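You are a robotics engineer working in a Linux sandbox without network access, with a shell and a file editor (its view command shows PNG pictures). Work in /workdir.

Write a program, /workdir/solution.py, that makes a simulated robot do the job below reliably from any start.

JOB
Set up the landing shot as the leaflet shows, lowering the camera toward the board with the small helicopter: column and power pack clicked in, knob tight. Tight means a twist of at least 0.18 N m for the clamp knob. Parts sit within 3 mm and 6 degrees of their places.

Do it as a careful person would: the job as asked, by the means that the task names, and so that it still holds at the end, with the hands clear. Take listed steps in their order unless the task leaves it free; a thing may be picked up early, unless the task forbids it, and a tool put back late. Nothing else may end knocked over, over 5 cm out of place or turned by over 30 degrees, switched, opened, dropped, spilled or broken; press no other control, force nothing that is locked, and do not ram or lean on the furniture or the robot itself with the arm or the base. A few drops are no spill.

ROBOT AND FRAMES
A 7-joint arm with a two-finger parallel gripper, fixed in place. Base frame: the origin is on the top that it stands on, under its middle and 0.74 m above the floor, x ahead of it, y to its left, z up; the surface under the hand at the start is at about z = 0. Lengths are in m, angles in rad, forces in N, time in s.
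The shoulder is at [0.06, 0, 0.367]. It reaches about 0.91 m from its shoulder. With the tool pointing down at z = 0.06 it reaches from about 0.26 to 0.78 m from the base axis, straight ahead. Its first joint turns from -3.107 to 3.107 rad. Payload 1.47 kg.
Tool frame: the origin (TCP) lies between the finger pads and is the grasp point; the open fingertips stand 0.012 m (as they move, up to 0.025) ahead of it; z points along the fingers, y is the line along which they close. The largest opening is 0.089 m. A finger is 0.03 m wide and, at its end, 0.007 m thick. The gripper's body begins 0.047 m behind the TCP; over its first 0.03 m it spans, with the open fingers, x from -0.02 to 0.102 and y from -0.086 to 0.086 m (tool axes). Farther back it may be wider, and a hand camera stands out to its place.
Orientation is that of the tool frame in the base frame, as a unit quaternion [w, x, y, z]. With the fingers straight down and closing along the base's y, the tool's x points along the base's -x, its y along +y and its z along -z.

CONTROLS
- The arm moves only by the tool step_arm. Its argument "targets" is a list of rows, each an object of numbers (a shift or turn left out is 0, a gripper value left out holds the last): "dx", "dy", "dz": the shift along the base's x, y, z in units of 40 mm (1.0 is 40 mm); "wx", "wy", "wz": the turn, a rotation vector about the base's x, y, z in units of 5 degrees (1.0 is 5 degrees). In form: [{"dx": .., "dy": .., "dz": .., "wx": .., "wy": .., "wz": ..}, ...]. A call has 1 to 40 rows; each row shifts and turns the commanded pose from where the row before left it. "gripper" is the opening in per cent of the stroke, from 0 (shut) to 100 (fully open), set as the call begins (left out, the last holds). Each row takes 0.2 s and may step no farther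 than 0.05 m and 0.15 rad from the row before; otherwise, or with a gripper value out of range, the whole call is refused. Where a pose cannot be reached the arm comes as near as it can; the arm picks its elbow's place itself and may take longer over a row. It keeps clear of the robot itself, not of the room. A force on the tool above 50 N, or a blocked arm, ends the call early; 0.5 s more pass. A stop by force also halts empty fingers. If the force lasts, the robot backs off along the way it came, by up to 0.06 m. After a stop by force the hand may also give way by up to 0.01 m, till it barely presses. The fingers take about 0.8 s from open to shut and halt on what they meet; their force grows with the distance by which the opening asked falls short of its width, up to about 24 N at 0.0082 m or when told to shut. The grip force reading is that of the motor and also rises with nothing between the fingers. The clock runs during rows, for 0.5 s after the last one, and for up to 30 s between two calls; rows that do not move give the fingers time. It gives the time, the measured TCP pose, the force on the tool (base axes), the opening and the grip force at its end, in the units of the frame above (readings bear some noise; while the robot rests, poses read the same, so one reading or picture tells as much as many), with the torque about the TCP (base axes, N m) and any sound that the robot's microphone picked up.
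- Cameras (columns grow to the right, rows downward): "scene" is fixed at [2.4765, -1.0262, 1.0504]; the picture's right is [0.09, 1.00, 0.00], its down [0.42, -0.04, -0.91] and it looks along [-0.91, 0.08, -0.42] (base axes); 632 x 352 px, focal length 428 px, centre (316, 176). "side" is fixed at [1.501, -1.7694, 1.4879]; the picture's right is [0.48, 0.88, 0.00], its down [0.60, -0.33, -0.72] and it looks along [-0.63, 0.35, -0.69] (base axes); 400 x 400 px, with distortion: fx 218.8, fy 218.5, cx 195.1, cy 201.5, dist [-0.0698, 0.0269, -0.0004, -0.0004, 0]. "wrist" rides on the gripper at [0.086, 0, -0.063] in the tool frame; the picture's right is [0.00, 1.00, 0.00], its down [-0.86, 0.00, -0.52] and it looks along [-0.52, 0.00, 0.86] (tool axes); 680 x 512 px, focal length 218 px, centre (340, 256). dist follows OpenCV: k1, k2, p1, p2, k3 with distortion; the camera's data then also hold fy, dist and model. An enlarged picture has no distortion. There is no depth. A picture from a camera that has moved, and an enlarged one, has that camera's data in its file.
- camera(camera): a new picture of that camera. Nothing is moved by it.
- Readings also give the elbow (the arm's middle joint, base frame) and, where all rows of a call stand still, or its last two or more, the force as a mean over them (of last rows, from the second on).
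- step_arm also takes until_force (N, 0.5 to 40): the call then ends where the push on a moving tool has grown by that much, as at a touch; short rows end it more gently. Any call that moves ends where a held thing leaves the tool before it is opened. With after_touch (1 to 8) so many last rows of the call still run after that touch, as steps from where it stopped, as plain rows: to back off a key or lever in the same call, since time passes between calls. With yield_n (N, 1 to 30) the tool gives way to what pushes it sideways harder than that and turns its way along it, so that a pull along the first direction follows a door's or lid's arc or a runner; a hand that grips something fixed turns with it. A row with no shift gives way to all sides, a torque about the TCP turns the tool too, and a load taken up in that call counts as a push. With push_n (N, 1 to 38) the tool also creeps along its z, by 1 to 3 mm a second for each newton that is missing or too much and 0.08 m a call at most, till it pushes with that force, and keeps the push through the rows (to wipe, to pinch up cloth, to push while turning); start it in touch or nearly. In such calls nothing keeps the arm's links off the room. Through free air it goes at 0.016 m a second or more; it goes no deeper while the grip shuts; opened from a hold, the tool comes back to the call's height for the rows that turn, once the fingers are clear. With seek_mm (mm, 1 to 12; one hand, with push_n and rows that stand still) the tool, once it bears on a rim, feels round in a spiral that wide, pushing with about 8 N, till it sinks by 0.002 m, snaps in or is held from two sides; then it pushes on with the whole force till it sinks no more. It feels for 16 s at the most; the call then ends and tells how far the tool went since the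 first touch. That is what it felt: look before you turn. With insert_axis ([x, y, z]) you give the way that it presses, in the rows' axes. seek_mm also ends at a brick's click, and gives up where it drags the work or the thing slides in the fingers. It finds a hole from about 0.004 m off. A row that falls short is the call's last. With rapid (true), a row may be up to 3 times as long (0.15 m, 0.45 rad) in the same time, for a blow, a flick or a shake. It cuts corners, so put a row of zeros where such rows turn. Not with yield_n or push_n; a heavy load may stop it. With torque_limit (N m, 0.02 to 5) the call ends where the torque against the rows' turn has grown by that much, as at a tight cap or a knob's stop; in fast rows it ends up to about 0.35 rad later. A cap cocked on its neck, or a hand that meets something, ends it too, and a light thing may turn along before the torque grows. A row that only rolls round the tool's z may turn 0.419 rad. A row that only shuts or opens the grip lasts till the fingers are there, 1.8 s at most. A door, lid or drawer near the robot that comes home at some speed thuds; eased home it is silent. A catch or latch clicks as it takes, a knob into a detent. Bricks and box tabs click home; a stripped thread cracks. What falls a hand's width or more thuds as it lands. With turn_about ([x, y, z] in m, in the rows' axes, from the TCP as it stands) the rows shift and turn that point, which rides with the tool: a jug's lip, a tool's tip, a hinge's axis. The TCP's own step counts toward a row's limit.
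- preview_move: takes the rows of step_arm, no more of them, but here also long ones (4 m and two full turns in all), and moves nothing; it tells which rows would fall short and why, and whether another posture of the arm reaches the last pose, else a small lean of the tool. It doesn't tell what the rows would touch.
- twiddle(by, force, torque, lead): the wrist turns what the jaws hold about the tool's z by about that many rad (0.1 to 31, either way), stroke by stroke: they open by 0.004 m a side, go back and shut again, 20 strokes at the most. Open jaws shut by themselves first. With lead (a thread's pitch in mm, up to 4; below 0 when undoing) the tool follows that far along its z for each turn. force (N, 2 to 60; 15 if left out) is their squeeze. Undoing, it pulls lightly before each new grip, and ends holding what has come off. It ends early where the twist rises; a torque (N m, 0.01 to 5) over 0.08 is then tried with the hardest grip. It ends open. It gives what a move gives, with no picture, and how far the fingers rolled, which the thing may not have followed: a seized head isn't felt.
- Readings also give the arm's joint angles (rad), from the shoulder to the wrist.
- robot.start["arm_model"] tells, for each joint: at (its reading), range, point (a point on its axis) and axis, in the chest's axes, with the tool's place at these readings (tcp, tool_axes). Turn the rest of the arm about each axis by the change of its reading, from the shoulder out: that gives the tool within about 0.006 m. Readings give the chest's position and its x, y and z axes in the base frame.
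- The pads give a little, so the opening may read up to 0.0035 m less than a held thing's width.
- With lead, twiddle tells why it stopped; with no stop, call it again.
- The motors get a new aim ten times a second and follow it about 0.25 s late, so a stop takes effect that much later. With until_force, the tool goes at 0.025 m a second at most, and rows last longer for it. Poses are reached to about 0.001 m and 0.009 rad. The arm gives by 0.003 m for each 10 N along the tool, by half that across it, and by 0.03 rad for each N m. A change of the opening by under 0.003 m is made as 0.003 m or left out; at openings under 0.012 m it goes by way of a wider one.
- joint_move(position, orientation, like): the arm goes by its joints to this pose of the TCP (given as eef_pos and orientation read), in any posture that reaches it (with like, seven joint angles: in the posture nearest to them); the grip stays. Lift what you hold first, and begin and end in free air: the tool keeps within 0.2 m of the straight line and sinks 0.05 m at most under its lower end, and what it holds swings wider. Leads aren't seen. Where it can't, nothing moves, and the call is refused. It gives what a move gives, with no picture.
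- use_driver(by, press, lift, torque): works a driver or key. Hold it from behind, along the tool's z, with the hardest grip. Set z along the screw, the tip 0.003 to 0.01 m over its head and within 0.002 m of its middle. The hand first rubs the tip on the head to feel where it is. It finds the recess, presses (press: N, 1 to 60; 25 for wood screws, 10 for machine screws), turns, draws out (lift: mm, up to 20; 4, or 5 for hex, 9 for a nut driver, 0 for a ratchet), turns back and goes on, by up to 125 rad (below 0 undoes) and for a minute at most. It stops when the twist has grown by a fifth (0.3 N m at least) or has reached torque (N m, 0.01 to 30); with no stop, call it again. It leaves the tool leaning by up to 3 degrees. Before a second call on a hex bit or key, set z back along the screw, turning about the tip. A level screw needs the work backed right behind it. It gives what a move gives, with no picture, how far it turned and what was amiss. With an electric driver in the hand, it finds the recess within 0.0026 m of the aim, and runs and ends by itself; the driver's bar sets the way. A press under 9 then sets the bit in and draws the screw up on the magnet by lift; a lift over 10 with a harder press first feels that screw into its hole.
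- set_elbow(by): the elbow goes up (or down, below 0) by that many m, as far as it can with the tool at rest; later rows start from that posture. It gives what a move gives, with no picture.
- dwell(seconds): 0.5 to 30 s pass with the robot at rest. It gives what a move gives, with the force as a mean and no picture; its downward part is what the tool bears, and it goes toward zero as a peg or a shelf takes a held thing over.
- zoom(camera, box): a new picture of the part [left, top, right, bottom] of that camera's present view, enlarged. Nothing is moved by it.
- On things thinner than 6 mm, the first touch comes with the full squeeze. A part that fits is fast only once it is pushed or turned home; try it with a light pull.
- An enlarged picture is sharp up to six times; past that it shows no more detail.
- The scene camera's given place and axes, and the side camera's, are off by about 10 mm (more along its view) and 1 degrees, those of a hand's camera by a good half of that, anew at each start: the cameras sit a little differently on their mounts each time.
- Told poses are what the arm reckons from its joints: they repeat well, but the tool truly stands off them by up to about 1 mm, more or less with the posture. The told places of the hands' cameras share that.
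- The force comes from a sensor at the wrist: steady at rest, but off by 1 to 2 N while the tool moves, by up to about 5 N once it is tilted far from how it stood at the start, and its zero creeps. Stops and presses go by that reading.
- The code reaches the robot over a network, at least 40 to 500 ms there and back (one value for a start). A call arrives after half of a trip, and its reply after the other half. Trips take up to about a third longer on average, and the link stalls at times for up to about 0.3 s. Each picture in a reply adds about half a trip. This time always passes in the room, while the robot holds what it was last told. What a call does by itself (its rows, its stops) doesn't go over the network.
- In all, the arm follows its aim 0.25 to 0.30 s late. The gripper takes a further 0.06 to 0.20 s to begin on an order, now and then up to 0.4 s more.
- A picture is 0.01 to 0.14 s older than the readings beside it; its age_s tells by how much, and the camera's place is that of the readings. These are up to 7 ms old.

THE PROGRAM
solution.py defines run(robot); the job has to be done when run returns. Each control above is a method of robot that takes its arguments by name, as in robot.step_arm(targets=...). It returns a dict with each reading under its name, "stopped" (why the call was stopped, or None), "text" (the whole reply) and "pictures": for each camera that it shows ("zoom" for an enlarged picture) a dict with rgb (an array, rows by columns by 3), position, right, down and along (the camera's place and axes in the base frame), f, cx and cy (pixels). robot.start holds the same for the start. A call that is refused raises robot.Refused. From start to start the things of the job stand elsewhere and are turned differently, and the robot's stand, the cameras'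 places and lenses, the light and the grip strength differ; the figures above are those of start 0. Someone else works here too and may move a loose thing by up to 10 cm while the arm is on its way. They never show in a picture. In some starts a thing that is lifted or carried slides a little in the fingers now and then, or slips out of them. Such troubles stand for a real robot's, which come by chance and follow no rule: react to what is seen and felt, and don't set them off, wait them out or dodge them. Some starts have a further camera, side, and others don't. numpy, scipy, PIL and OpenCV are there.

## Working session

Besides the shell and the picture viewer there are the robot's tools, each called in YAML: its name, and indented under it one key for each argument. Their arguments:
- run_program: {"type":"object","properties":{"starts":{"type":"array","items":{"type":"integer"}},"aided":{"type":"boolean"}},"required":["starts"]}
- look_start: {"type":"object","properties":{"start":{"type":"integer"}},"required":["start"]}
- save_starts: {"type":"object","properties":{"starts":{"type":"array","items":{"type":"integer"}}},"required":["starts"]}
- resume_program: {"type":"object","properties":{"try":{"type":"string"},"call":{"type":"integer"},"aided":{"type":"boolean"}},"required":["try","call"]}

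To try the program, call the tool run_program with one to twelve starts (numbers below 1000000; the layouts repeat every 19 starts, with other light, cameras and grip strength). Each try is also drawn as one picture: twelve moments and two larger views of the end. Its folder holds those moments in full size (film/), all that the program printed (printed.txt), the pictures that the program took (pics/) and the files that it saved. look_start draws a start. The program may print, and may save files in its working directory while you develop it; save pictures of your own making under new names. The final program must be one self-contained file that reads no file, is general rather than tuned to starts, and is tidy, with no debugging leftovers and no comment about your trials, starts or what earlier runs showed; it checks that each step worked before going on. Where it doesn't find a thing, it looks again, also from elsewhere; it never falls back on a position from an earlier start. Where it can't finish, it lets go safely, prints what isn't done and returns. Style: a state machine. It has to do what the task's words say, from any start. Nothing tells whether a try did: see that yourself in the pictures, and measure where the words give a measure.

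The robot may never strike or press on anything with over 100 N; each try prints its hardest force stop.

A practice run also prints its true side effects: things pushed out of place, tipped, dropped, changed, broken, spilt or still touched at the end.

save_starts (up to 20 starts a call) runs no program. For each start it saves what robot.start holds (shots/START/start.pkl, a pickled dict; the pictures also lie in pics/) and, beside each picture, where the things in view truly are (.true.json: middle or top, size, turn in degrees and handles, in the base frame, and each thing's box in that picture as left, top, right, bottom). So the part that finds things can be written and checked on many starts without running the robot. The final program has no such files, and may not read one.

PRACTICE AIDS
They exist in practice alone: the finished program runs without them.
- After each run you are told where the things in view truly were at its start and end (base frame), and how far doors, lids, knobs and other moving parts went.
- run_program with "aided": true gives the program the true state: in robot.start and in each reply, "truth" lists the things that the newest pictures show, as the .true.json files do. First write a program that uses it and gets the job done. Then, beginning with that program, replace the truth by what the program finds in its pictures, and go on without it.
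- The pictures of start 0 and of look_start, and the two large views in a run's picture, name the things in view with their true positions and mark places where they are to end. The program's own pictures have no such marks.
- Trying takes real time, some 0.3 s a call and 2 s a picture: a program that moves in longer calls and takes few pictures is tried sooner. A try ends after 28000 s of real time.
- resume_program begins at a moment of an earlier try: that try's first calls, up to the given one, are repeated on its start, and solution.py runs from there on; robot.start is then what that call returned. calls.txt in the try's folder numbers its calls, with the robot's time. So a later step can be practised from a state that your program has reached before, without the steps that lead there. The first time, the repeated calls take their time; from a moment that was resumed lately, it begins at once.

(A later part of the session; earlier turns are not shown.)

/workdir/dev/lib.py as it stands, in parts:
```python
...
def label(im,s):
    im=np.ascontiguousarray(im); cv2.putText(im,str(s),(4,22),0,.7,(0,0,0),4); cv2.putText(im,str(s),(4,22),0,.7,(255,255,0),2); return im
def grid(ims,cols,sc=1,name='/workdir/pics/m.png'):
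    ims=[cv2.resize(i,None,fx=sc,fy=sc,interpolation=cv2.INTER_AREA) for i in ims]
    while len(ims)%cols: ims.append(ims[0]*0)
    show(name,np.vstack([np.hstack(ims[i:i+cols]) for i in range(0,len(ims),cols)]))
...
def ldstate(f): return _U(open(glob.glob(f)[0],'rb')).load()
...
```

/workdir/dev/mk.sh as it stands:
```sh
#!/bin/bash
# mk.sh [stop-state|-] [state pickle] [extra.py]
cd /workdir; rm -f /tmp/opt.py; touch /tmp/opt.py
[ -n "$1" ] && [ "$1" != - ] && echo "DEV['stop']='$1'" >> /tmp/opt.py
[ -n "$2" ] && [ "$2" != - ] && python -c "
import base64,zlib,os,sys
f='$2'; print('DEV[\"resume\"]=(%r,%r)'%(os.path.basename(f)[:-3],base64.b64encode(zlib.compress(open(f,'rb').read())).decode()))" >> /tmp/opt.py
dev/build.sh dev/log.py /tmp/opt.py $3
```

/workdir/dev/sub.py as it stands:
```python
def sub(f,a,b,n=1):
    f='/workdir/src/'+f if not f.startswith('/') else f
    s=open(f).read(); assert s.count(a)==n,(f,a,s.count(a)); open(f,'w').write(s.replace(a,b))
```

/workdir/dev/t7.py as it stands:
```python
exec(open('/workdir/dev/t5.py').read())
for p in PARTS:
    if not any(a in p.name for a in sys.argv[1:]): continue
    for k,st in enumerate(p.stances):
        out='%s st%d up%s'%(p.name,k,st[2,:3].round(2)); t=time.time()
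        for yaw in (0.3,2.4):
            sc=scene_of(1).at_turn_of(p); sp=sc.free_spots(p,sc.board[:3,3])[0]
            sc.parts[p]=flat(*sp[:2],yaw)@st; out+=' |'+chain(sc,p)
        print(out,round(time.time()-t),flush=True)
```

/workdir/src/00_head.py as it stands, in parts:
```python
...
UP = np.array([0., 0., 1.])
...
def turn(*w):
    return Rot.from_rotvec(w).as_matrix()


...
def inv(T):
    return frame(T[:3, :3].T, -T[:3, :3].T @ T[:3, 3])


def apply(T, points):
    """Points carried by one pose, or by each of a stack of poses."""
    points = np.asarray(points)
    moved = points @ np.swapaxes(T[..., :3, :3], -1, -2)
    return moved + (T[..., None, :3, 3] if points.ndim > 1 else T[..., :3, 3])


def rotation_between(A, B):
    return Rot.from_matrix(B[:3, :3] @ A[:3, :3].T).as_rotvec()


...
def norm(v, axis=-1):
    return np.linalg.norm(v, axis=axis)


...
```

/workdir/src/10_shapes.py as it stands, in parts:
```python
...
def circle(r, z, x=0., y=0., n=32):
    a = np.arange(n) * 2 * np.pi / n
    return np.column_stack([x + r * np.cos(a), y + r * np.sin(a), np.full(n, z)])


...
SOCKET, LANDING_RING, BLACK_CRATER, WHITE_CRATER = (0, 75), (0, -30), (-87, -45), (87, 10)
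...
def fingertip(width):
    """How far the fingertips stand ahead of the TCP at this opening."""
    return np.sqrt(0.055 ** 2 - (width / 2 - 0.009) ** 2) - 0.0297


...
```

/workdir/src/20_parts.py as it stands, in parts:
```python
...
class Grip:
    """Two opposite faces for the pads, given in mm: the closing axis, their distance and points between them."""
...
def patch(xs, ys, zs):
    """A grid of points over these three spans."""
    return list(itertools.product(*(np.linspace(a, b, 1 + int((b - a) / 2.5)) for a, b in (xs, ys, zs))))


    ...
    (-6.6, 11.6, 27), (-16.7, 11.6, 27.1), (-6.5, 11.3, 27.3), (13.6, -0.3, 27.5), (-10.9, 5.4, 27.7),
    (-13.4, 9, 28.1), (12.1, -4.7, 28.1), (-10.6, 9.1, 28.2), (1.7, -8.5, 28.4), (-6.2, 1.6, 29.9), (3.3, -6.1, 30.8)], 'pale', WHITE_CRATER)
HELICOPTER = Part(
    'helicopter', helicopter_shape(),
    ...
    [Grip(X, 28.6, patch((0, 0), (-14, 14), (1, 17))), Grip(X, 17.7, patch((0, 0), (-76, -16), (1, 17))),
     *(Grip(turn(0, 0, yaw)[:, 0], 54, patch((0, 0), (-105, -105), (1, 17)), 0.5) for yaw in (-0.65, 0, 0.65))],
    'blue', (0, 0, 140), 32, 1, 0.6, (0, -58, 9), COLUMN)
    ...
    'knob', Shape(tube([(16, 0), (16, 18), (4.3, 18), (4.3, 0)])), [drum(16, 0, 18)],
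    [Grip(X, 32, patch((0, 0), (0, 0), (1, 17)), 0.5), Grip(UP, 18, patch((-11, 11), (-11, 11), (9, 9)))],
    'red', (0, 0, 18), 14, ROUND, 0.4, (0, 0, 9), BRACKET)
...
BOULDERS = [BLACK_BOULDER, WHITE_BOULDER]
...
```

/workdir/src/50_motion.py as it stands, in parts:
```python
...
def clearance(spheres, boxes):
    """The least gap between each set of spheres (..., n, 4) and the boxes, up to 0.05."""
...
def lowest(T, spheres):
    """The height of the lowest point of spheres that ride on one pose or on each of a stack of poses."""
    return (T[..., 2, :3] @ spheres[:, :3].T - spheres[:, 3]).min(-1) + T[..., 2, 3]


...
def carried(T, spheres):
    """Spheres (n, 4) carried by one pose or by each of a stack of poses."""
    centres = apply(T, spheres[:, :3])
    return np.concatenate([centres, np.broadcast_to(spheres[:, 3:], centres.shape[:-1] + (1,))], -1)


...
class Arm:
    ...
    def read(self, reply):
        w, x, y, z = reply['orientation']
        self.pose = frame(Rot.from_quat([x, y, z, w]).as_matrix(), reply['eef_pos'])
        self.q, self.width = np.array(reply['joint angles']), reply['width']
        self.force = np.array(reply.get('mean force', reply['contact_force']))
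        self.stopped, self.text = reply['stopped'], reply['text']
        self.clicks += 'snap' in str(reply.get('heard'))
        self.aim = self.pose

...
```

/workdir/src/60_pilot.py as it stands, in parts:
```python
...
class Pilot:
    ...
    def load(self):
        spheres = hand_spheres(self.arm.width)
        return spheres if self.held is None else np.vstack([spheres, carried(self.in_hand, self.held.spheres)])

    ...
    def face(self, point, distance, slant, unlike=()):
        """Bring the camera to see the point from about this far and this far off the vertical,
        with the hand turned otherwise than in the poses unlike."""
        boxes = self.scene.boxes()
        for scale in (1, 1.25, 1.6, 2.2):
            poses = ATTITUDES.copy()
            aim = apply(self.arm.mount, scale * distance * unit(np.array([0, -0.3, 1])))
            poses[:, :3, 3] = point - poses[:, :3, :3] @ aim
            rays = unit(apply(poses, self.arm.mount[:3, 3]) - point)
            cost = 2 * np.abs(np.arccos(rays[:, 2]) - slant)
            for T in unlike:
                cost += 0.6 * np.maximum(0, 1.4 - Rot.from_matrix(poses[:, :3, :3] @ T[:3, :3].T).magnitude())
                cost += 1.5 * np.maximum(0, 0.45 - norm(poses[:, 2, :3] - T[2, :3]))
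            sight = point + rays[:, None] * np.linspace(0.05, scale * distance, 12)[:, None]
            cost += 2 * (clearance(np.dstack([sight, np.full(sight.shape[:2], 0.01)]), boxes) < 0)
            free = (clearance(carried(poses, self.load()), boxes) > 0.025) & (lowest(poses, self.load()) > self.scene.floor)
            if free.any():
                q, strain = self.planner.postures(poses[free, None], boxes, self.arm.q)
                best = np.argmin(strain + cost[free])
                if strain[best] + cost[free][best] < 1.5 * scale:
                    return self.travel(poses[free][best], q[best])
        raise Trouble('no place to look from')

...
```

```bash
cd /workdir && cat > /tmp/e.py <<'E'
exec(open('/workdir/dev/sub.py').read())
f='20_parts.py'
sub(f,'''     *(Grip(turn(0, 0, yaw)[:, 0], 54,''','''     Grip(UP, 18, patch((-8, 8), (-76, -16), (9, 9))),
     *(Grip(turn(0, 0, yaw)[:, 0], 54,''')
sub(f,"[Grip(X, 32, patch((0, 0), (0, 0), (1, 17)), 0.5), Grip(UP","[Grip(X, 32, patch((0, 0), (0, 0), (1, 17))), Grip(UP")
sub(f,'''(-6.2, 1.6, 29.9), (3.3, -6.1, 30.8)], 'pale', WHITE_CRATER)''','''(-6.2, 1.6, 29.9),
    (3.3, -6.1, 30.8)], 'pale', WHITE_CRATER)''')
sub('60_pilot.py','''            free = (clearance(carried(poses, self.load()), boxes) > 0.025) & (lowest(poses, self.load()) > self.scene.floor)
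''','''            load = self.load()
            free = (clearance(carried(poses, load), boxes) > 0.025) & (lowest(poses, load) > self.scene.floor)
''')
sub('50_motion.py','''        self.stopped, self.text = reply['stopped'], reply['text']
''','''        self.stopped = reply['stopped']
''')
E
python /tmp/e.py; grep -n "\.text" src/*.py dev/log.py; python dev/t7.py bra kno; dev/mk.sh
```

```text
bracket st0 up[0. 0. 1.] | 0>0 | 0>0 3
bracket st1 up[-0.  0. -1.] | 30>60* 45>45 | 30>60* 45>45 9
bracket st2 up[-0.99 -0.11  0.  ] | 24>60* 45>45 | 24>60* 45>45 8
bracket st3 up[ 0.99 -0.11  0.  ] | 24>60* 45>45 | 24>60* 45>45 8
bracket st4 up[ 0. -1.  0.] | 45>45 | 45>45 4
knob st0 up[0. 0. 1.] | 0>0 | 0>0 17
knob st1 up[-0.  0. -1.] | FAIL | FAIL 17
knob st2 up[-0.77  0.63  0.  ] | FAIL | FAIL 19
1953 solution.py
```

run_program:
  starts: [4,9,10,11,12,13]
  aided: true

```text
start 4: the program ran to its end; ended at 818 s after 410 calls; force stops 0; side effects: none; picture: runs/028_start4/film.png
truly, at the start (base frame, m): black boulder middle [0.25, 0.105, 0.015], turned 46.0 degrees; white boulder middle [0.171, 0.1, 0.015], turned 83.0 degrees; small helicopter middle [0.287, 0.378, 0.035], turned -77.0 degrees; camera bracket middle [0.723, 0.335, 0.009], turned 92.0 degrees; ring lamp middle [0.722, 0.232, 0.017], turned 58.0 degrees; descent camera middle [0.659, 0.07, 0.038], turned -177.0 degrees; column middle [0.198, 0.28, 0.015], turned 10.0 degrees; clamp knob middle [0.65, 0.138, 0.009], turned -96.0 degrees; power pack middle [0.731, 0.412, 0.01], turned -174.0 degrees; camera rig leaflet middle [0.47, 0.564, 0.133], turned 0.0 degrees
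truly, at the end (base frame, m): black boulder middle [0.383, 0.249, 0.033], turned 0.0 degrees; white boulder middle [0.557, 0.305, 0.033], turned 1.0 degrees; small helicopter middle [0.47, 0.265, 0.053], turned -180.0 degrees; camera bracket middle [0.47, 0.311, 0.167], turned 0.0 degrees; ring lamp middle [0.471, 0.265, 0.171], turned 89.0 degrees; descent camera middle [0.471, 0.265, 0.194], turned 179.0 degrees; column middle [0.47, 0.37, 0.104], turned 180.0 degrees; clamp knob middle [0.47, 0.37, 0.185], turned -89.0 degrees; power pack middle [0.471, 0.265, 0.235], turned 180.0 degrees; camera rig leaflet middle [0.47, 0.564, 0.133], turned 0.0 degrees
pick: the arm was stopped: stopped in row 5: the held thing left the tool; the commanded pose is now the measured one
pick: the arm was stopped: stopped in row 8: the held thing left the tool; the commanded pose is now the measured one
The landing shot is set up.
end t 814.1 calls 404 cpu 102 troubles 2

start 9: the program ran to its end; ended at 76 s after 39 calls; force stops 0; side effects: none; picture: runs/028_start9/film.png
truly, at the start (base frame, m): black boulder middle [0.59, 0.28, 0.015], turned -108.0 degrees; white boulder middle [0.47, 0.399, 0.015], turned -62.0 degrees; small helicopter middle [0.731, 0.237, 0.035], turned 136.0 degrees; camera bracket middle [0.464, -0.29, 0.009], turned 62.0 degrees; ring lamp middle [0.31, -0.133, 0.017], turned -25.0 degrees; descent camera middle [0.309, 0.094, 0.038], turned 105.0 degrees; column middle [0.414, 0.359, 0.015], turned 141.0 degrees; power pack middle [0.261, 0.038, 0.01], turned 66.0 degrees
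truly, at the end (base frame, m): black boulder middle [0.59, 0.28, 0.015], turned -108.0 degrees; white boulder middle [0.47, 0.399, 0.015], turned -62.0 degrees; small helicopter middle [0.731, 0.237, 0.035], turned 136.0 degrees; camera bracket middle [0.464, -0.29, 0.009], turned 62.0 degrees; ring lamp middle [0.31, -0.133, 0.017], turned -25.0 degrees; descent camera middle [0.309, 0.094, 0.038], turned 105.0 degrees; column middle [0.414, 0.359, 0.015], turned 141.0 degrees; clamp knob middle [0.217, -0.063, 0.009], turned 110.0 degrees; power pack middle [0.261, 0.038, 0.01], turned 66.0 degrees; camera rig leaflet middle [0.678, -0.094, 0.133], turned -131.0 degrees
choose: no way to grasp the black boulder
choose: no way to grasp the black boulder
choose: no way to grasp the black boulder
choose: no way to grasp the black boulder
choose: no way to grasp the black boulder
choose: no way to grasp the black boulder
choose: no way to grasp the black boulder
choose: no way to grasp the black boulder
choose: no way to grasp the black boulder
choose: no way to grasp the black boulder
choose: no way to grasp the black boulder
choose: no way to grasp the black boulder
Not done: black boulder, white boulder, helicopter, column, bracket, knob, lamp, camera, power pack
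end t 76.1 calls 39 cpu 32 troubles 12

start 10: the program ran to its end; ended at 235 s after 131 calls; force stops 0; side effects: none; picture: runs/028_start10/film.png
truly, at the start (base frame, m): black boulder middle [0.239, 0.193, 0.015], turned 4.0 degrees; white boulder middle [0.272, -0.018, 0.015], turned 76.0 degrees; small helicopter middle [0.163, 0.318, 0.035], turned -178.0 degrees; camera bracket middle [0.713, 0.017, 0.009], turned -14.0 degrees; ring lamp middle [0.786, 0.343, 0.017], turned -138.0 degrees; descent camera middle [0.894, -0.014, 0.038], turned -120.0 degrees; column middle [0.308, 0.245, 0.015], turned -94.0 degrees; clamp knob middle [0.768, 0.155, 0.009], turned -5.0 degrees; power pack middle [0.493, -0.044, 0.01], turned -18.0 degrees; camera rig leaflet middle [0.503, 0.464, 0.133], turned 2.0 degrees
truly, at the end (base frame, m): black boulder middle [0.434, 0.15, 0.033], turned 0.0 degrees; white boulder middle [0.459, -0.173, 0.014], turned 114.0 degrees; small helicopter middle [0.163, 0.318, 0.035], turned -178.0 degrees; camera bracket middle [0.713, 0.017, 0.009], turned -14.0 degrees; ring lamp middle [0.786, 0.343, 0.017], turned -138.0 degrees; descent camera middle [0.894, -0.014, 0.038], turned -120.0 degrees; column middle [0.308, 0.245, 0.015], turned -94.0 degrees; clamp knob middle [0.768, 0.155, 0.009], turned -5.0 degrees; power pack middle [0.493, -0.044, 0.01], turned -18.0 degrees; camera rig leaflet middle [0.503, 0.464, 0.133], turned 2.0 degrees
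carry: the arm was stopped: the held thing left the tool; the commanded pose is now the measured one
choose: no way to grasp the white boulder
choose: no way to grasp the white boulder
choose: no way to grasp the white boulder
choose: no way to grasp the white boulder
choose: no way to grasp the white boulder
choose: no way to grasp the white boulder
choose: no way to grasp the white boulder
choose: no way to grasp the white boulder
choose: no way to grasp the white boulder
Not done: white boulder, helicopter, column, bracket, knob, lamp, camera, power pack
end t 235.3 calls 129 cpu 55 troubles 10

start 11: the program ran to its end; ended at 116 s after 71 calls; force stops 0; side effects: none; picture: runs/028_start11/film.png
truly, at the start (base frame, m): black boulder middle [0.616, -0.357, 0.015], turned 174.0 degrees; white boulder middle [0.733, -0.293, 0.015], turned 169.0 degrees; small helicopter middle [0.55, -0.454, 0.035], turned 67.0 degrees; camera bracket middle [0.236, -0.164, 0.009], turned -127.0 degrees; ring lamp middle [0.407, 0.01, 0.017], turned 83.0 degrees; descent camera middle [0.306, -0.081, 0.038], turned -45.0 degrees; column middle [0.621, -0.207, 0.015], turned 101.0 degrees; clamp knob middle [0.196, -0.232, 0.009], turned -145.0 degrees; power pack middle [0.461, -0.124, 0.01], turned 112.0 degrees; camera rig leaflet middle [0.259, -0.49, 0.133], turned 135.0 degrees
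truly, at the end (base frame, m): black boulder middle [0.62, -0.356, 0.017], turned 171.0 degrees; white boulder middle [0.733, -0.293, 0.015], turned 169.0 degrees; small helicopter middle [0.55, -0.454, 0.035], turned 67.0 degrees; camera bracket middle [0.236, -0.164, 0.009], turned -127.0 degrees; ring lamp middle [0.407, 0.01, 0.017], turned 83.0 degrees; descent camera middle [0.306, -0.081, 0.038], turned -45.0 degrees; column middle [0.621, -0.207, 0.015], turned 101.0 degrees; clamp knob middle [0.196, -0.232, 0.009], turned -145.0 degrees; power pack middle [0.461, -0.124, 0.01], turned 112.0 degrees; camera rig leaflet middle [0.259, -0.49, 0.133], turned 135.0 degrees
pick: the fingers missed the black boulder
choose: no way to grasp the black boulder
choose: no way to grasp the black boulder
choose: no way to grasp the black boulder
choose: no way to grasp the black boulder
choose: no way to grasp the black boulder
choose: no way to grasp the black boulder
choose: no way to grasp the black boulder
choose: no way to grasp the black boulder
Not done: black boulder, white boulder, helicopter, column, bracket, knob, lamp, camera, power pack
end t 116.0 calls 71 cpu 45 troubles 9

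start 12: the program ran to its end; ended at 133 s after 65 calls; force stops 0; side effects: none; picture: runs/028_start12/film.png
truly, at the start (base frame, m): black boulder middle [0.659, 0.075, 0.015], turned -167.0 degrees; white boulder middle [0.779, -0.038, 0.015], turned -122.0 degrees; small helicopter middle [0.645, -0.022, 0.035], turned -175.0 degrees; camera bracket middle [0.243, -0.22, 0.009], turned -88.0 degrees; ring lamp middle [0.206, -0.085, 0.017], turned -27.0 degrees; descent camera middle [0.323, -0.114, 0.038], turned -52.0 degrees; column middle [0.754, -0.289, 0.015], turned 103.0 degrees
truly, at the end (base frame, m): black boulder middle [0.673, 0.081, 0.017], turned -168.0 degrees; white boulder middle [0.779, -0.038, 0.015], turned -122.0 degrees; small helicopter middle [0.645, -0.022, 0.035], turned -175.0 degrees; camera bracket middle [0.243, -0.22, 0.009], turned -88.0 degrees; ring lamp middle [0.206, -0.085, 0.017], turned -27.0 degrees; descent camera middle [0.323, -0.114, 0.038], turned -52.0 degrees; column middle [0.754, -0.289, 0.015], turned 103.0 degrees; clamp knob middle [0.215, 0.052, 0.009], turned 7.0 degrees; power pack middle [0.062, -0.211, 0.01], turned 4.0 degrees
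pick: the fingers missed the black boulder
choose: no way to grasp the black boulder
choose: no way to grasp the black boulder
choose: no way to grasp the black boulder
choose: no way to grasp the black boulder
choose: no way to grasp the black boulder
choose: no way to grasp the black boulder
choose: no way to grasp the black boulder
choose: no way to grasp the black boulder
choose: no way to grasp the black boulder
choose: no way to grasp the black boulder
Not done: black boulder, white boulder, helicopter, column, bracket, knob, lamp, camera, power pack
end t 132.6 calls 65 cpu 43 troubles 11

start 13: the program ran to its end; ended at 109 s after 74 calls; force stops 0; side effects: none; picture: runs/028_start13/film.png
truly, at the start (base frame, m): white boulder middle [0.07, 0.237, 0.015], turned 86.0 degrees; small helicopter middle [0.323, 0.1, 0.035], turned -91.0 degrees; camera bracket middle [0.786, 0.172, 0.009], turned 41.0 degrees; ring lamp middle [0.481, 0.07, 0.017], turned 107.0 degrees; descent camera middle [0.6, 0.209, 0.038], turned 49.0 degrees; column middle [0.107, 0.336, 0.015], turned -17.0 degrees; clamp knob middle [0.49, 0.004, 0.009], turned 95.0 degrees; power pack middle [0.621, 0.484, 0.01], turned -113.0 degrees; camera rig leaflet middle [0.289, 0.525, 0.133], turned -3.0 degrees
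truly, at the end (base frame, m): black boulder middle [0.283, 0.25, 0.033], turned 0.0 degrees; white boulder middle [0.07, 0.237, 0.015], turned 86.0 degrees; small helicopter middle [0.323, 0.1, 0.035], turned -91.0 degrees; camera bracket middle [0.786, 0.172, 0.009], turned 41.0 degrees; ring lamp middle [0.481, 0.07, 0.017], turned 107.0 degrees; descent camera middle [0.6, 0.209, 0.038], turned 49.0 degrees; column middle [0.107, 0.336, 0.015], turned -17.0 degrees; power pack middle [0.621, 0.484, 0.01], turned -113.0 degrees; camera rig leaflet middle [0.289, 0.525, 0.133], turned -3.0 degrees
choose: no way to grasp the white boulder
choose: no way to grasp the white boulder
choose: no way to grasp the white boulder
choose: no way to grasp the white boulder
choose: no way to grasp the white boulder
choose: no way to grasp the white boulder
choose: no way to grasp the white boulder
choose: no way to grasp the white boulder
choose: no way to grasp the white boulder
choose: no way to grasp the white boulder
choose: no way to grasp the white boulder
choose: no way to grasp the white boulder
Not done: white boulder, helicopter, column, bracket, knob, lamp, camera, power pack
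end t 108.8 calls 74 cpu 34 troubles 12
```

```bash
cd /workdir && for s in 9 11 12 13; do echo START $s; grep -v "^   #.*swing" runs/028_start$s/trace.txt | awk '/no way/{n++} n<1' | tail -16 | cut -c1-190; done; echo START 10; awk '/no way/{n++} n<1' runs/028_start10/trace.txt | awk '/approach_white/,0' | cut -c1-190 | tail -50
```

```text
START 9
  locate v009_survey_ camera 0.84 err [ 0.2 -0.  -0.5] -0.4
  locate v010_survey_ black boulder 0.34 err [152.5 -38.2   0.1] 145.5
  locate v010_survey_ helicopter 0.67 err [ 0.7 -0.2 -0.4] -0.1
  locate v011_survey_ black boulder 0.31 err [-274.9 -414.1    0.1] -83.2
  locate v012_survey_ black boulder 0.48 err [155.4 -36.    0.1] 148.2
  locate v013_survey_ white boulder 0.17 err [-155.9 -544.1    0.4] 41.1
  locate v013_survey_ column 0.23 err [-101.7 -487.2   71. ] 
  locate v013_survey_ lamp 0.74 err [ 0.3 -0.3  0.1] 24.5
  locate v014_survey_ white boulder 0.36 err [-44.2 -48.3   0.4] 41.3
  locate v014_survey_ column 0.76 err [ 0.1 -0.4  0.1] 
  locate v015_survey_ white boulder 0.31 err [-564.  -655.1    0.4] -145.1
  locate v016_survey_ white boulder 0.79 err [-0.5 -1.4  0.4] 0.5
  locate v017_survey_ bracket 0.49 err [ 3.2  4.  -0. ] -0.4
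  locate v018_survey_ knob 0.89 err [-0.1 -1.   0. ] -111.0
  locate v019_survey_ power pack 1.07 err [ 0.3 -0.2  0.5] 
== choose_ t 31.3 call 27 cpu 16
START 11
   #49 step_arm 7 [-14.7  21.5  48.4] {'until_force': 15} -> [ 601.7 -338.3   89.6] F [-0.2 -0.2 -0.3] T [ 10. -40.   0.] w 50.8 
   #50 step_arm 2 [ 0.   0.  22.8]  -> [ 601.3 -337.8  112.3] F [-0.1 -0.2 -0.2] T [ 30. -30.   0.] w 50.8 
== survey_black-boulder t 65.5 call 50 cpu 21
== choose_black-boulder t 65.5 call 50 cpu 21
== approach_black-boulder t 65.5 call 50 cpu 23
   #51 step_arm 1 [0 0 0] {'gripper': 72.864} -> [ 601.6 -337.9  112.4] F [-0.2 -0.1 -0.2] T [-10. -30.   0.] w 64.7 
  locate v032_approach_black-boulder black boulder 0.57 err [-2.7 -2.  -1.3] 
== choose_black-boulder t 74.7 call 55 cpu 25
== approach_black-boulder t 74.7 call 55 cpu 29
   #56 step_arm 1 [0 0 0] {'gripper': 66.882} -> [ 609.7 -349.5  108.1] F [-0.1  0.  -0.2] T [-10. -10. -10.] w 60.1 
  locate v034_approach_black-boulder black boulder 0.5 err [-0.   0.9 -1.9] 
== choose_black-boulder t 86.6 call 59 cpu 31
== approach_black-boulder t 86.6 call 59 cpu 33
   #60 step_arm 1 [0 0 0] {'gripper': 62.357} -> [ 625.7 -344.9  113.5] F [-0.2  0.1 -0.2] T [-10. -20.   0.] w 56.0 
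  locate v036_approach_black-boulder black boulder 0.46 err [-5.5  4.7 -7.9] 
== choose_black-boulder t 93.2 call 63 cpu 35
START 12
== recover_black-boulder t 78.0 call 42 cpu 21
   #43 step_arm 3 [0 0 0]  -> [666.3  73.3  50.7] F [-0.   0.2 -0.2] T [-40.   0.   0.] w 52.3 
   #44 step_arm 7 [ 0.1 -1.8 55. ] {'until_force': 15} -> [659.3  71.5  93.5] F [ 0.1  0.3 -0.1] T [-40.  20.   0.] w 52.3 
   #45 step_arm 2 [ 0.   0.  14.6]  -> [659.2  71.4 108.8] F [ 0.   0.4 -0.3] T [-60.   0. -10.] w 52.3 
== survey_black-boulder t 84.0 call 45 cpu 21
== choose_black-boulder t 84.0 call 45 cpu 21
== approach_black-boulder t 84.0 call 45 cpu 22
   #46 step_arm 1 [0 0 0] {'gripper': 74.585} -> [659.   71.4 108.3] F [-0.1  0.3 -0.3] T [-40. -10.   0.] w 66.5 
  locate v025_approach_black-boulder black boulder 0.45 err [-0.9 -1.4 -7.7] 
== choose_black-boulder t 91.7 call 49 cpu 24
== survey_black-boulder t 91.7 call 49 cpu 24
  locate v027_survey_black-boulder black boulder 0.13 err [-343.5  212.6    1.4] 
  locate v028_survey_black-boulder black boulder 0.22 err [  79.  -623.7   -1.9] 
  locate v029_survey_black-boulder black boulder 0.45 err [-1.4  0.9 -1.9] 
  locate v030_survey_black-boulder black boulder 0.79 err [-736.7 -617.7   -1.9] 
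== choose_black-boulder t 96.7 call 55 cpu 31
START 13
  seat v028_align_black-boulder sup 0.77 change [ 0.3 -0.1 -0.4] 0.0
   #53 step_arm 7 [ -0.3   0.9 -54.4]  -> [285.3 252.7  74.9] F [ 0.4 -0.4 -1.2] T [20. 80.  0.] w 32.7 
  held v029_align_black-boulder sup 0.87 0.87 2 change [0.1 0.1 0. ] [ 0.  -0.1 -0.1] err [-0.2 -0.8 -0.3] -0.6
  seat v029_align_black-boulder sup 0.7 change [ 0.3 -0.3 -0.5] 0.0
   #55 step_arm 1 [-0.1 -0.2 -0.1]  -> [285.5 252.8  74.7] F [ 0.5 -0.5 -0.9] T [ 60.  80. -10.] w 32.7 
== seat_black-boulder t 71.8 call 55 cpu 24
   #56 step_arm 10 [  0.    0.  -19.9] {'until_force': 3} -> [285.2 252.5  60.6] F [ 0.4 -0.3 -0.2] T [30. 80.  0.] w 32.7 stopped in row 9: touch
  left 0.6
== release_black-boulder t 74.2 call 56 cpu 24
   #57 step_arm 1 [0 0 0] {'gripper': 63.288} -> [285.2 252.5  60.6] F [ 0.4 -0.2 -0.4] T [20. 40. 10.] w 56.4 
   #58 step_arm 7 [ 8.1 12.5 52.9]  -> [294.1 266.  113.9] F [ 0.7 -0.4 -0.5] T [ 20. 110. -20.] w 56.4 
== check_black-boulder t 77.3 call 58 cpu 24
  seat v030_check_black-boulder sup 0.78 change [ 0.8 -0.4 -0.5] -0.0
  seat v031_check_black-boulder sup 0.75 change [ 0.6 -0.5 -0.5] -0.0
  placed black boulder 0.83 off [0.5 0.4 0.7] [ 0.3 -0.2  0.3] err [ 0.8 -0.2  1. ] 0.1 tilt 0
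== choose_black-boulder t 84.3 call 62 cpu 24
START 10
== approach_white-boulder t 98.5 call 57 cpu 23
   #58 step_arm 1 [0 0 0] {'gripper': 74.144} -> [473.1 220.5 139.7] F [-0.3  0.2 -0.1] T [-20. -30.  30.] w 66.3 
   #59 swing [615.4 110.6 190.5] [0.55, 0.36, -0.39, 2.16, -1.68, 0.18, -0.91] off 0.05
   #60 swing [274.6 -26.5 191.4] [0.54, 0.18, -0.92, 2.45, -2.8, -0.86, 0.28] off 0.02
   #61 swing [274.7 -27.2 108.8] [0.3, 0.44, -0.75, 2.49, -2.49, -0.69, -0.08] off 0.02
  locate v034_approach_white-boulder white boulder 0.76 err [ 0.7 -0.3  0.4] -0.7
== pick_white-boulder t 107.5 call 63 cpu 24
   #64 step_arm 1 [  4.3  -2.9 -18.9]  -> [279.1 -29.5  90.1] F [-0.1  0.5 -0.2] T [-70. -10.  10.] w 66.3 
  locate v035_pick_white-boulder white boulder 0.74 err [0.9 0.2 0.4] -0.4
   #67 step_arm 1 [0.3 0.5 0. ]  -> [279.2 -29.5  90.1] F [-0.3  0.7  0. ] T [-110.  -40.    0.] w 66.3 
   #68 step_arm 12 [ -9.4  10.8 -53.2] {'until_force': 5} -> [269.3 -18.5  37.5] F [-0.2  0.2 -0.3] T [-20.   0. -10.] w 66.3 
   #69 step_arm 1 [0 0 0] {'gripper': 0.0} -> [270.3 -18.8  39. ] F [-0.7 -0.9  3.9] T [-20. -50.   0.] w 41.5 
   #70 step_arm 8 [ 0.   0.  89.1]  -> [269.6 -18.  126. ] F [-0.2  0.1 -0.9] T [  0. -10. -10.] w 34.3 
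== carry_white-boulder t 119.6 call 70 cpu 24
  held v036_carry_white-boulder sup 0.11 0.7 13 change [-0.5  2.3 -6.9] [-3.5  1.9 15. ] err [ 0.9 -1.4 -1.6] 
```

```bash
cd /workdir && python -c "import mujoco" 2>&1 | tail -1; python -c "import matplotlib; print('mpl')" 2>&1 | tail -1; cat > /tmp/a.py <<'E'
exec(open('/workdir/dev/lib.py').read())
ims=[]
for p in BOULDERS:
    v=p.shape.v*1000
    az,el=np.meshgrid(np.radians(np.arange(0,180,.25)),np.radians(np.arange(90,-90,-.25)))
    d=np.stack([np.cos(az)*np.cos(el),np.sin(az)*np.cos(el),np.sin(el)],-1)
    w=np.ptp(d@v.T,axis=-1); print(p.name,w.min(),w.max())
    im=cv2.applyColorMap(((w-28)/22*255).clip(0,255).astype(np.uint8),cv2.COLORMAP_TURBO)[...,::-1].copy()
    im[(w%1)<.1]//=2
    from scipy.ndimage import minimum_filter
    m=(w==minimum_filter(w,13))
    for r,c in np.argwhere(m):
        if 3<c<716 and 3<r<716:
            cv2.circle(im,(int(c),int(r)),4,(255,255,255),-1); a=v@d[r,c]
            print('  az %.0f el %.0f w %.1f'%(c/4,90-r/4,w[r,c]),'near',v[a<a.min()+.15].round(0).tolist(),'far',v[a>a.max()-.15].round(0).tolist())
    cv2.line(im,(0,360),(720,360),(0,0,0),1)
    ims.append(label(im,p.name))
grid(ims,2)
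E
python /tmp/a.py
```

```text
ModuleNotFoundError: No module named 'matplotlib'
black boulder 29.088655171141205 46.55615955994551
  az 38 el 34 w 42.8 near [[-6.0, -13.0, 0.0], [-15.0, -12.0, 10.0], [-20.0, -7.0, 11.0]] far [[20.0, 10.0, 24.0], [21.0, 9.0, 26.0]]
  az 133 el 5 w 32.5 near [[18.0, -3.0, 1.0], [10.0, -14.0, 23.0], [11.0, -12.0, 25.0], [18.0, -7.0, 27.0]] far [[-17.0, 5.0, 22.0], [-5.0, 17.0, 23.0], [-11.0, 11.0, 26.0]]
  az 82 el -15 w 33.6 near [[-9.0, -18.0, 17.0], [-2.0, -18.0, 17.0]] far [[-10.0, 13.0, 1.0], [10.0, 16.0, 22.0]]
  az 57 el -17 w 35.7 near [[-9.0, -18.0, 17.0]] far [[7.0, 11.0, 2.0], [20.0, 4.0, 7.0], [10.0, 16.0, 22.0], [20.0, 10.0, 24.0]]
  az 80 el -30 w 34.3 near [[-9.0, -18.0, 17.0], [-2.0, -18.0, 17.0], [-6.0, -17.0, 19.0]] far [[7.0, 10.0, 0.0], [-10.0, 13.0, 1.0]]
  az 81 el -36 w 34.3 near [[-6.0, -17.0, 19.0], [6.0, -16.0, 23.0]] far [[7.0, 10.0, 0.0], [-10.0, 13.0, 1.0]]
  az 53 el -68 w 29.2 near [[6.0, -16.0, 23.0], [11.0, -12.0, 25.0], [18.0, -3.0, 30.0]] far [[19.0, 0.0, 0.0]]
  az 43 el -69 w 29.1 near [[-6.0, -17.0, 19.0], [6.0, -16.0, 23.0], [-11.0, 11.0, 26.0], [18.0, -3.0, 30.0]] far [[19.0, 0.0, 0.0]]
  az 66 el -85 w 30.2 near [[18.0, -3.0, 30.0], [10.0, 8.0, 31.0]] far [[19.0, 0.0, 0.0]]
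  az 68 el -86 w 30.2 near [[18.0, -3.0, 30.0], [10.0, 8.0, 31.0]] far [[19.0, 0.0, 0.0], [7.0, 10.0, 0.0]]
  az 70 el -86 w 30.2 near [[18.0, -3.0, 30.0], [10.0, 8.0, 31.0]] far [[19.0, 0.0, 0.0], [7.0, 10.0, 0.0]]
  az 73 el -86 w 30.2 near [[18.0, -3.0, 30.0], [10.0, 8.0, 31.0]] far [[19.0, 0.0, 0.0], [7.0, 10.0, 0.0]]
  az 82 el -86 w 30.2 near [[18.0, -3.0, 30.0], [10.0, 8.0, 31.0]] far [[19.0, 0.0, 0.0], [7.0, 10.0, 0.0]]
  az 85 el -87 w 30.2 near [[18.0, -3.0, 30.0], [10.0, 8.0, 31.0]] far [[19.0, 0.0, 0.0], [7.0, 10.0, 0.0]]
  az 88 el -87 w 30.2 near [[18.0, -3.0, 30.0], [10.0, 8.0, 31.0]] far [[19.0, 0.0, 0.0], [7.0, 10.0, 0.0]]
  az 98 el -88 w 30.2 near [[18.0, -3.0, 30.0], [10.0, 8.0, 31.0]] far [[19.0, 0.0, 0.0], [7.0, 10.0, 0.0], [-10.0, 13.0, 1.0]]
  az 105 el -88 w 30.2 near [[18.0, -3.0, 30.0], [10.0, 8.0, 31.0]] far [[19.0, 0.0, 0.0], [7.0, 10.0, 0.0], [-10.0, 13.0, 1.0]]
  az 113 el -88 w 30.2 near [[18.0, -3.0, 30.0], [10.0, 8.0, 31.0]] far [[-6.0, -13.0, 0.0], [19.0, 0.0, 0.0], [7.0, 10.0, 0.0], [-10.0, 13.0, 1.0]]
  az 119 el -88 w 30.3 near [[10.0, 8.0, 31.0]] far [[-6.0, -13.0, 0.0], [19.0, 0.0, 0.0], [7.0, 10.0, 0.0], [-10.0, 13.0, 1.0]]
white boulder 30.566782818041574 48.771954391357355
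  az 140 el 88 w 30.6 near [[-3.0, -4.0, 0.0], [9.0, 11.0, 0.0], [19.0, -6.0, 0.0]] far [[3.0, -6.0, 31.0]]
  az 131 el 88 w 30.6 near [[-3.0, -4.0, 0.0], [9.0, 11.0, 0.0], [19.0, -6.0, 0.0], [12.0, -13.0, 1.0]] far [[3.0, -6.0, 31.0]]
  az 124 el 88 w 30.6 near [[-3.0, -4.0, 0.0], [19.0, -6.0, 0.0], [12.0, -13.0, 1.0]] far [[3.0, -6.0, 31.0]]
  az 119 el 88 w 30.6 near [[-3.0, -4.0, 0.0], [19.0, -6.0, 0.0], [12.0, -13.0, 1.0]] far [[3.0, -6.0, 31.0]]
  az 111 el 88 w 30.6 near [[-3.0, -4.0, 0.0], [19.0, -6.0, 0.0], [12.0, -13.0, 1.0]] far [[3.0, -6.0, 31.0]]
  az 104 el 87 w 30.6 near [[-3.0, -4.0, 0.0], [19.0, -6.0, 0.0], [12.0, -13.0, 1.0]] far [[3.0, -6.0, 31.0]]
  az 100 el 87 w 30.6 near [[-3.0, -4.0, 0.0], [12.0, -13.0, 1.0]] far [[3.0, -6.0, 31.0]]
  az 96 el 87 w 30.6 near [[-3.0, -4.0, 0.0], [12.0, -13.0, 1.0]] far [[3.0, -6.0, 31.0]]
  az 92 el 86 w 30.6 near [[-3.0, -4.0, 0.0], [12.0, -13.0, 1.0]] far [[3.0, -6.0, 31.0]]
  az 90 el 86 w 30.6 near [[-3.0, -4.0, 0.0], [12.0, -13.0, 1.0]] far [[3.0, -6.0, 31.0]]
  az 88 el 86 w 30.6 near [[-3.0, -4.0, 0.0], [12.0, -13.0, 1.0]] far [[3.0, -6.0, 31.0]]
  az 78 el 84 w 30.6 near [[-3.0, -4.0, 0.0], [12.0, -13.0, 1.0], [-13.0, -11.0, 1.0]] far [[3.0, -6.0, 31.0]]
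  az 81 el 35 w 34.2 near [[-13.0, -11.0, 1.0], [-12.0, -14.0, 5.0], [-2.0, -18.0, 8.0]] far [[14.0, 11.0, 22.0], [-7.0, 12.0, 27.0], [-6.0, 11.0, 27.0]]
  az 84 el 24 w 34.2 near [[-2.0, -18.0, 8.0], [3.0, -19.0, 9.0]] far [[17.0, 15.0, 14.0], [14.0, 11.0, 22.0], [-7.0, 12.0, 27.0], [-6.0, 11.0, 27.0]]
  az 12 el 22 w 36.9 near [[-17.0, 10.0, 1.0], [-13.0, -11.0, 1.0], [-19.0, 12.0, 4.0]] far [[17.0, 15.0, 14.0], [14.0, 11.0, 22.0]]
  az 88 el 18 w 34.3 near [[3.0, -19.0, 9.0]] far [[17.0, 15.0, 14.0], [-19.0, 16.0, 15.0], [-7.0, 12.0, 27.0]]
  az 13 el 8 w 36.7 near [[-19.0, 12.0, 4.0], [-15.0, -10.0, 9.0], [-21.0, 14.0, 13.0]] far [[21.0, 2.0, 4.0], [17.0, 15.0, 14.0]]
  az 100 el -25 w 33.5 near [[3.0, -19.0, 9.0], [3.0, -12.0, 24.0]] far [[4.0, 17.0, 6.0], [-17.0, 16.0, 12.0]]
  az 60 el -28 w 33.9 near [[-14.0, -8.0, 14.0], [3.0, -12.0, 24.0], [2.0, -8.0, 28.0]] far [[10.0, 17.0, 6.0]]
  az 45 el -38 w 32.9 near [[-14.0, -8.0, 14.0], [2.0, -8.0, 28.0]] far [[12.0, 10.0, 1.0], [15.0, 7.0, 2.0], [10.0, 17.0, 6.0]]
```

View /workdir/pics/m.png

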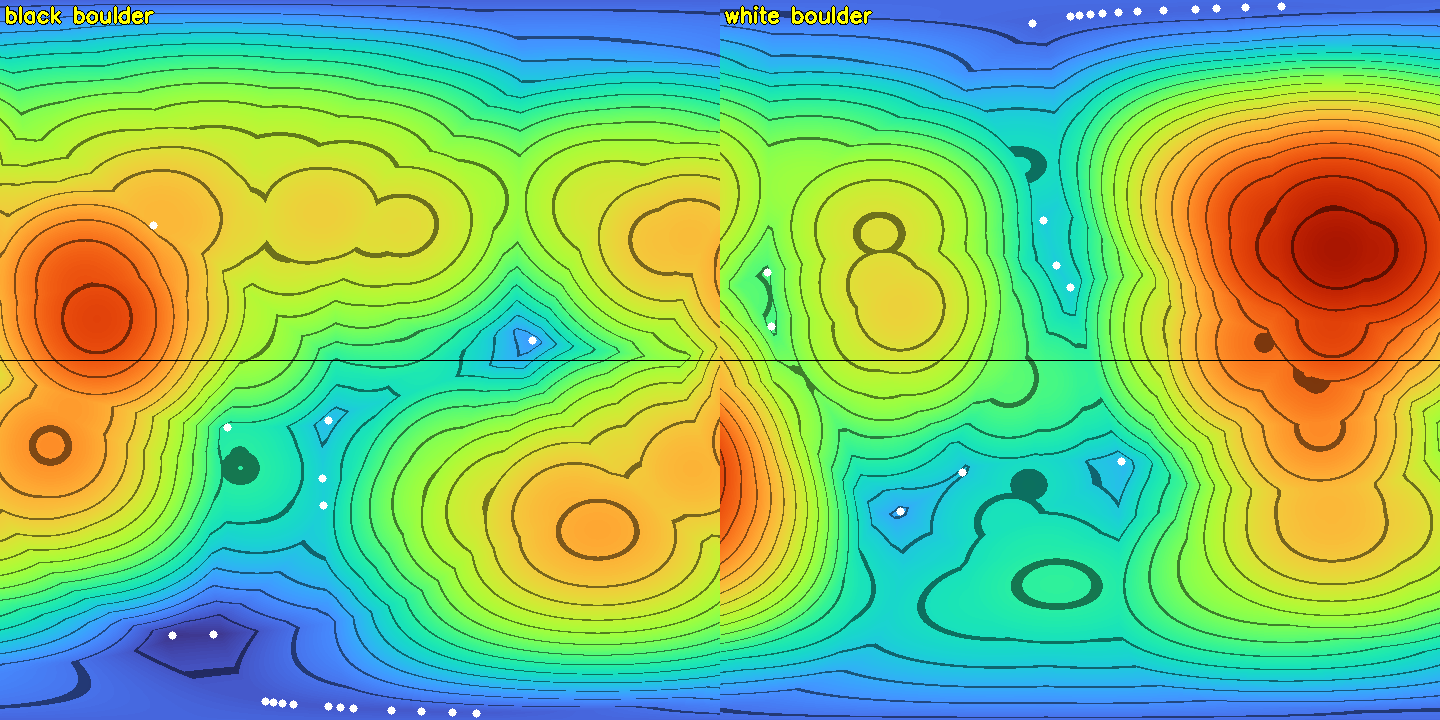

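```bash
cd /workdir && cat > dev/t8.py <<'E'
exec(open('/workdir/dev/lib.py').read())
import re
def azel(a):
    if a[1]<0: a=-a
    return '%4.0f %3.0f'%(np.degrees(np.arctan2(a[1],a[0])),np.degrees(np.arcsin(a[2])))
def clipped(p,ih,w,back):
    x=apply(ih,p.shape.points); tip=fingertip(w)-back
    m=(x[:,2]<tip)&(np.abs(x[:,0])<.015)
    return 1000*np.ptp(x[m,1]) if m.any() else 0
rows=[]
for run in sorted(r for a in sys.argv[1:] for r in glob.glob('runs/'+a+'*')):
    fs=sorted(glob.glob(run+'/s*.pk')); 
    if not fs: continue
    tr=open(run+'/trace.txt').read().split('\n')
    for f in fs:
        m=re.match(r's(\d+)_pick_(\w+)-boulder',os.path.basename(f))
        if not m: continue
        n=int(m[1]); later=[g for g in fs if int(os.path.basename(g)[1:4])>n]
        seg=[l for l in tr if re.match(r'   #(\d+) step',l) and n<int(re.match(r'   #(\d+)',l)[1])<=int(os.path.basename(later[0])[1:4])]
        ws=[(float(re.search(r' w ([\d.]+)',l)[1]),l) for l in seg]; k=[i for i,(w,l) in enumerate(ws) if "'gripper': 0.0" in l]
        if not k: continue
        s=ldstate(later[0]); p=s['job']['part']; w=s['job']['width']
        ih=s['pilot']['in_hand'] if '_carry' in later[0] else inv(s['arm']['pose'])@s['scene']['parts'][p] if p in s['scene']['parts'] else s['pilot']['in_hand']
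        out='%-12s %s axis %s lean %2.0f tipz %4.1f hull %4.1f clip %4.1f %4.1f| shut %4.1f Fz %s'%(run[5:],m[2][0],azel(ih[1,:3]),np.degrees(np.arccos(-ih[2,2])),1000*apply(inv(ih),(0,0,fingertip(w)))[2],1000*np.ptp(apply(ih,p.shape.v)[:,1]),clipped(p,ih,w,0),clipped(p,ih,w,.004),ws[k[0]][0],re.search(r'F \[.*?([-\d.]+) *\]',ws[k[0]][1])[1])
        if '_carry' in later[0]:
            out+=' lift %4.1f'%ws[-1][0]
            for g in later[1:4]:
                if '_seat' in g or '_set_down' in g:
                    s=ldstate(g); i2=s['pilot']['in_hand']; w=s['arm']['width']
                    out+=' | end %4.1f axis %s rot %2.0f hull %4.1f clip %4.1f %4.1f'%(1000*w,azel(i2[1,:3]),np.degrees(norm(rotation_between(ih,i2))),1000*np.ptp(apply(i2,p.shape.v)[:,1]),clipped(p,i2,w,0),clipped(p,i2,w,.004)); break
            else: out+=' LOST'
        else: out+=' MISS'
        rows.append((m[2],out))
for _,o in sorted(rows,key=lambda r:r[0]): print(o)
E
python dev/t8.py 023 024 025 026 028
```

```text
023_start1   b axis   30   0 lean  0 tipz 11.5 hull 45.6 clip 45.1 45.1| shut 44.8 Fz 0.1 lift 44.8 | end 44.8 axis   32   1 rot  2 hull 45.4 clip 45.0 45.0
023_start2   b axis   90   0 lean 15 tipz 13.7 hull 36.3 clip 36.2 35.9| shut 34.3 Fz 0.4 lift 34.3 | end 34.3 axis   94   6 rot  8 hull 37.6 clip 36.5 35.6
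023_start2   b axis   20  -0 lean 15 tipz 22.6 hull 45.6 clip 36.3 26.4| shut 32.6 Fz 8.1 MISS
023_start3   b axis   90   0 lean 30 tipz 17.0 hull 36.3 clip 36.2 35.9| shut 34.3 Fz 0.5 lift 34.3 | end 33.5 axis   91  -3 rot 10 hull 35.7 clip 35.7 35.6
023_start3   b axis   20  -0 lean 15 tipz 22.8 hull 45.7 clip 36.3 26.4| shut 32.8 Fz 7.8 MISS
023_start3   b axis   20  -0 lean 15 tipz 20.0 hull 45.7 clip 44.2 35.5| shut 34.1 Fz 6.2 MISS
026_start2   b axis   80  -0 lean 15 tipz 16.9 hull 36.7 clip 36.4 34.6| shut 33.3 Fz 2.2 lift 30.9 | end 30.9 axis   80 -11 rot 11 hull 35.1 clip 33.9 32.4
026_start3   b axis  160  -0 lean 15 tipz 17.9 hull 38.3 clip 37.5 36.7| shut 35.6 Fz -0.1 lift 35.6 | end 35.6 axis  159  -1 rot  2 hull 38.4 clip 37.5 36.8
026_start5   b axis  160  -0 lean 15 tipz 17.8 hull 38.3 clip 37.6 37.3| shut 35.6 Fz 0.7 lift 35.6 | end 35.6 axis  159   0 rot  1 hull 38.2 clip 37.6 37.2
026_start6   b axis  120  -0 lean 15 tipz 19.6 hull 34.4 clip 34.3 33.9| shut 33.2 Fz -0.1 lift 33.2 | end 33.2 axis  121  -3 rot  3 hull 34.6 clip 34.0 33.6
026_start7   b axis  160  -0 lean 15 tipz 18.1 hull 38.3 clip 37.4 36.8| shut 35.6 Fz 0.1 lift 35.6 | end 34.8 axis  155   1 rot  6 hull 37.5 clip 37.0 35.2
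026_start8   b axis  120  -0 lean 15 tipz 20.1 hull 34.4 clip 34.2 33.4| shut 33.6 Fz 0.2 lift 33.6 | end 33.6 axis  121  -2 rot  3 hull 34.5 clip 34.0 33.6
028_start10  b axis  120  -0 lean 15 tipz 20.1 hull 34.5 clip 34.2 33.4| shut 33.7 Fz 0.1 lift 33.7 | end 33.7 axis  121  -3 rot  3 hull 34.5 clip 34.0 33.6
028_start11  b axis   40  -0 lean 30 tipz 25.8 hull 44.0 clip 32.9 23.3| shut 26.4 Fz 3.8 MISS
028_start12  b axis   20  -1 lean  1 tipz 27.4 hull 45.5 clip 20.7  0.0| shut 25.7 Fz 6.1 MISS
028_start13  b axis  140  -0 lean 15 tipz 18.9 hull 35.7 clip 34.8 34.1| shut 32.7 Fz -0.1 lift 32.7 | end 32.7 axis  140  -2 rot  2 hull 36.3 clip 35.2 34.5
028_start4   b axis  160  -0 lean 15 tipz 18.6 hull 38.3 clip 37.5 35.9| shut 35.7 Fz -0.1 lift 35.7 | end 35.7 axis  159  -1 rot  2 hull 38.4 clip 37.5 36.8
023_start1   w axis  120   0 lean  0 tipz  9.0 hull 43.2 clip 42.9 41.8| shut 42.0 Fz -0.1 lift 42.0 | end 42.0 axis  120   0 rot  0 hull 43.2 clip 42.8 42.2
026_start2   w axis   20   0 lean 30 tipz 16.8 hull 38.2 clip 37.6 36.6| shut 35.7 Fz 0.6 lift 35.7 | end 35.7 axis   20   0 rot  1 hull 38.2 clip 37.5 37.3
026_start3   w axis  140  -0 lean 15 tipz 16.0 hull 44.8 clip 44.7 41.5| shut 41.1 Fz 3.3 lift 34.3 | end 34.3 axis  123  -7 rot 18 hull 42.9 clip 37.0 32.6
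026_start5   w axis   20   0 lean 45 tipz 19.6 hull 38.2 clip 37.6 37.2| shut 36.0 Fz 0.3 lift 36.0 | end 36.0 axis   20   0 rot  0 hull 38.2 clip 37.5 37.3
026_start6   w axis   20   0 lean 30 tipz 17.0 hull 38.3 clip 37.6 36.6| shut 35.6 Fz 0.1 lift 35.6 | end 35.6 axis   22  -1 rot  3 hull 38.4 clip 37.7 37.4
026_start7   w axis  140   0 lean 15 tipz 14.6 hull 44.9 clip 44.7 43.4| shut 42.8 Fz 1.7 lift 40.8 | end 40.8 axis  138  -4 rot  4 hull 44.6 clip 44.4 41.4
026_start8   w axis  140  -0 lean 15 tipz 16.1 hull 44.9 clip 44.7 41.5| shut 41.2 Fz 3.1 lift 35.6 | end 31.6 axis  122  -6 rot 18 hull 43.0 clip 33.2 28.8
028_start10  w axis  140  -0 lean 15 tipz 15.9 hull 44.9 clip 44.7 41.5| shut 41.5 Fz 3.9 lift 34.3 LOST
028_start10  w axis   60 -63 lean 97 tipz 14.9 hull 35.4 clip 35.2 34.9| shut 35.4 Fz -0.2 lift 35.4 | end 34.3 axis   62 -62 rot  2 hull 35.5 clip 35.3 35.0
028_start4   w axis   20   0 lean 30 tipz 16.3 hull 38.3 clip 37.6 37.3| shut 36.0 Fz -0.4 lift 36.0 | end 36.0 axis   21   0 rot  1 hull 38.4 clip 37.6 37.4
```

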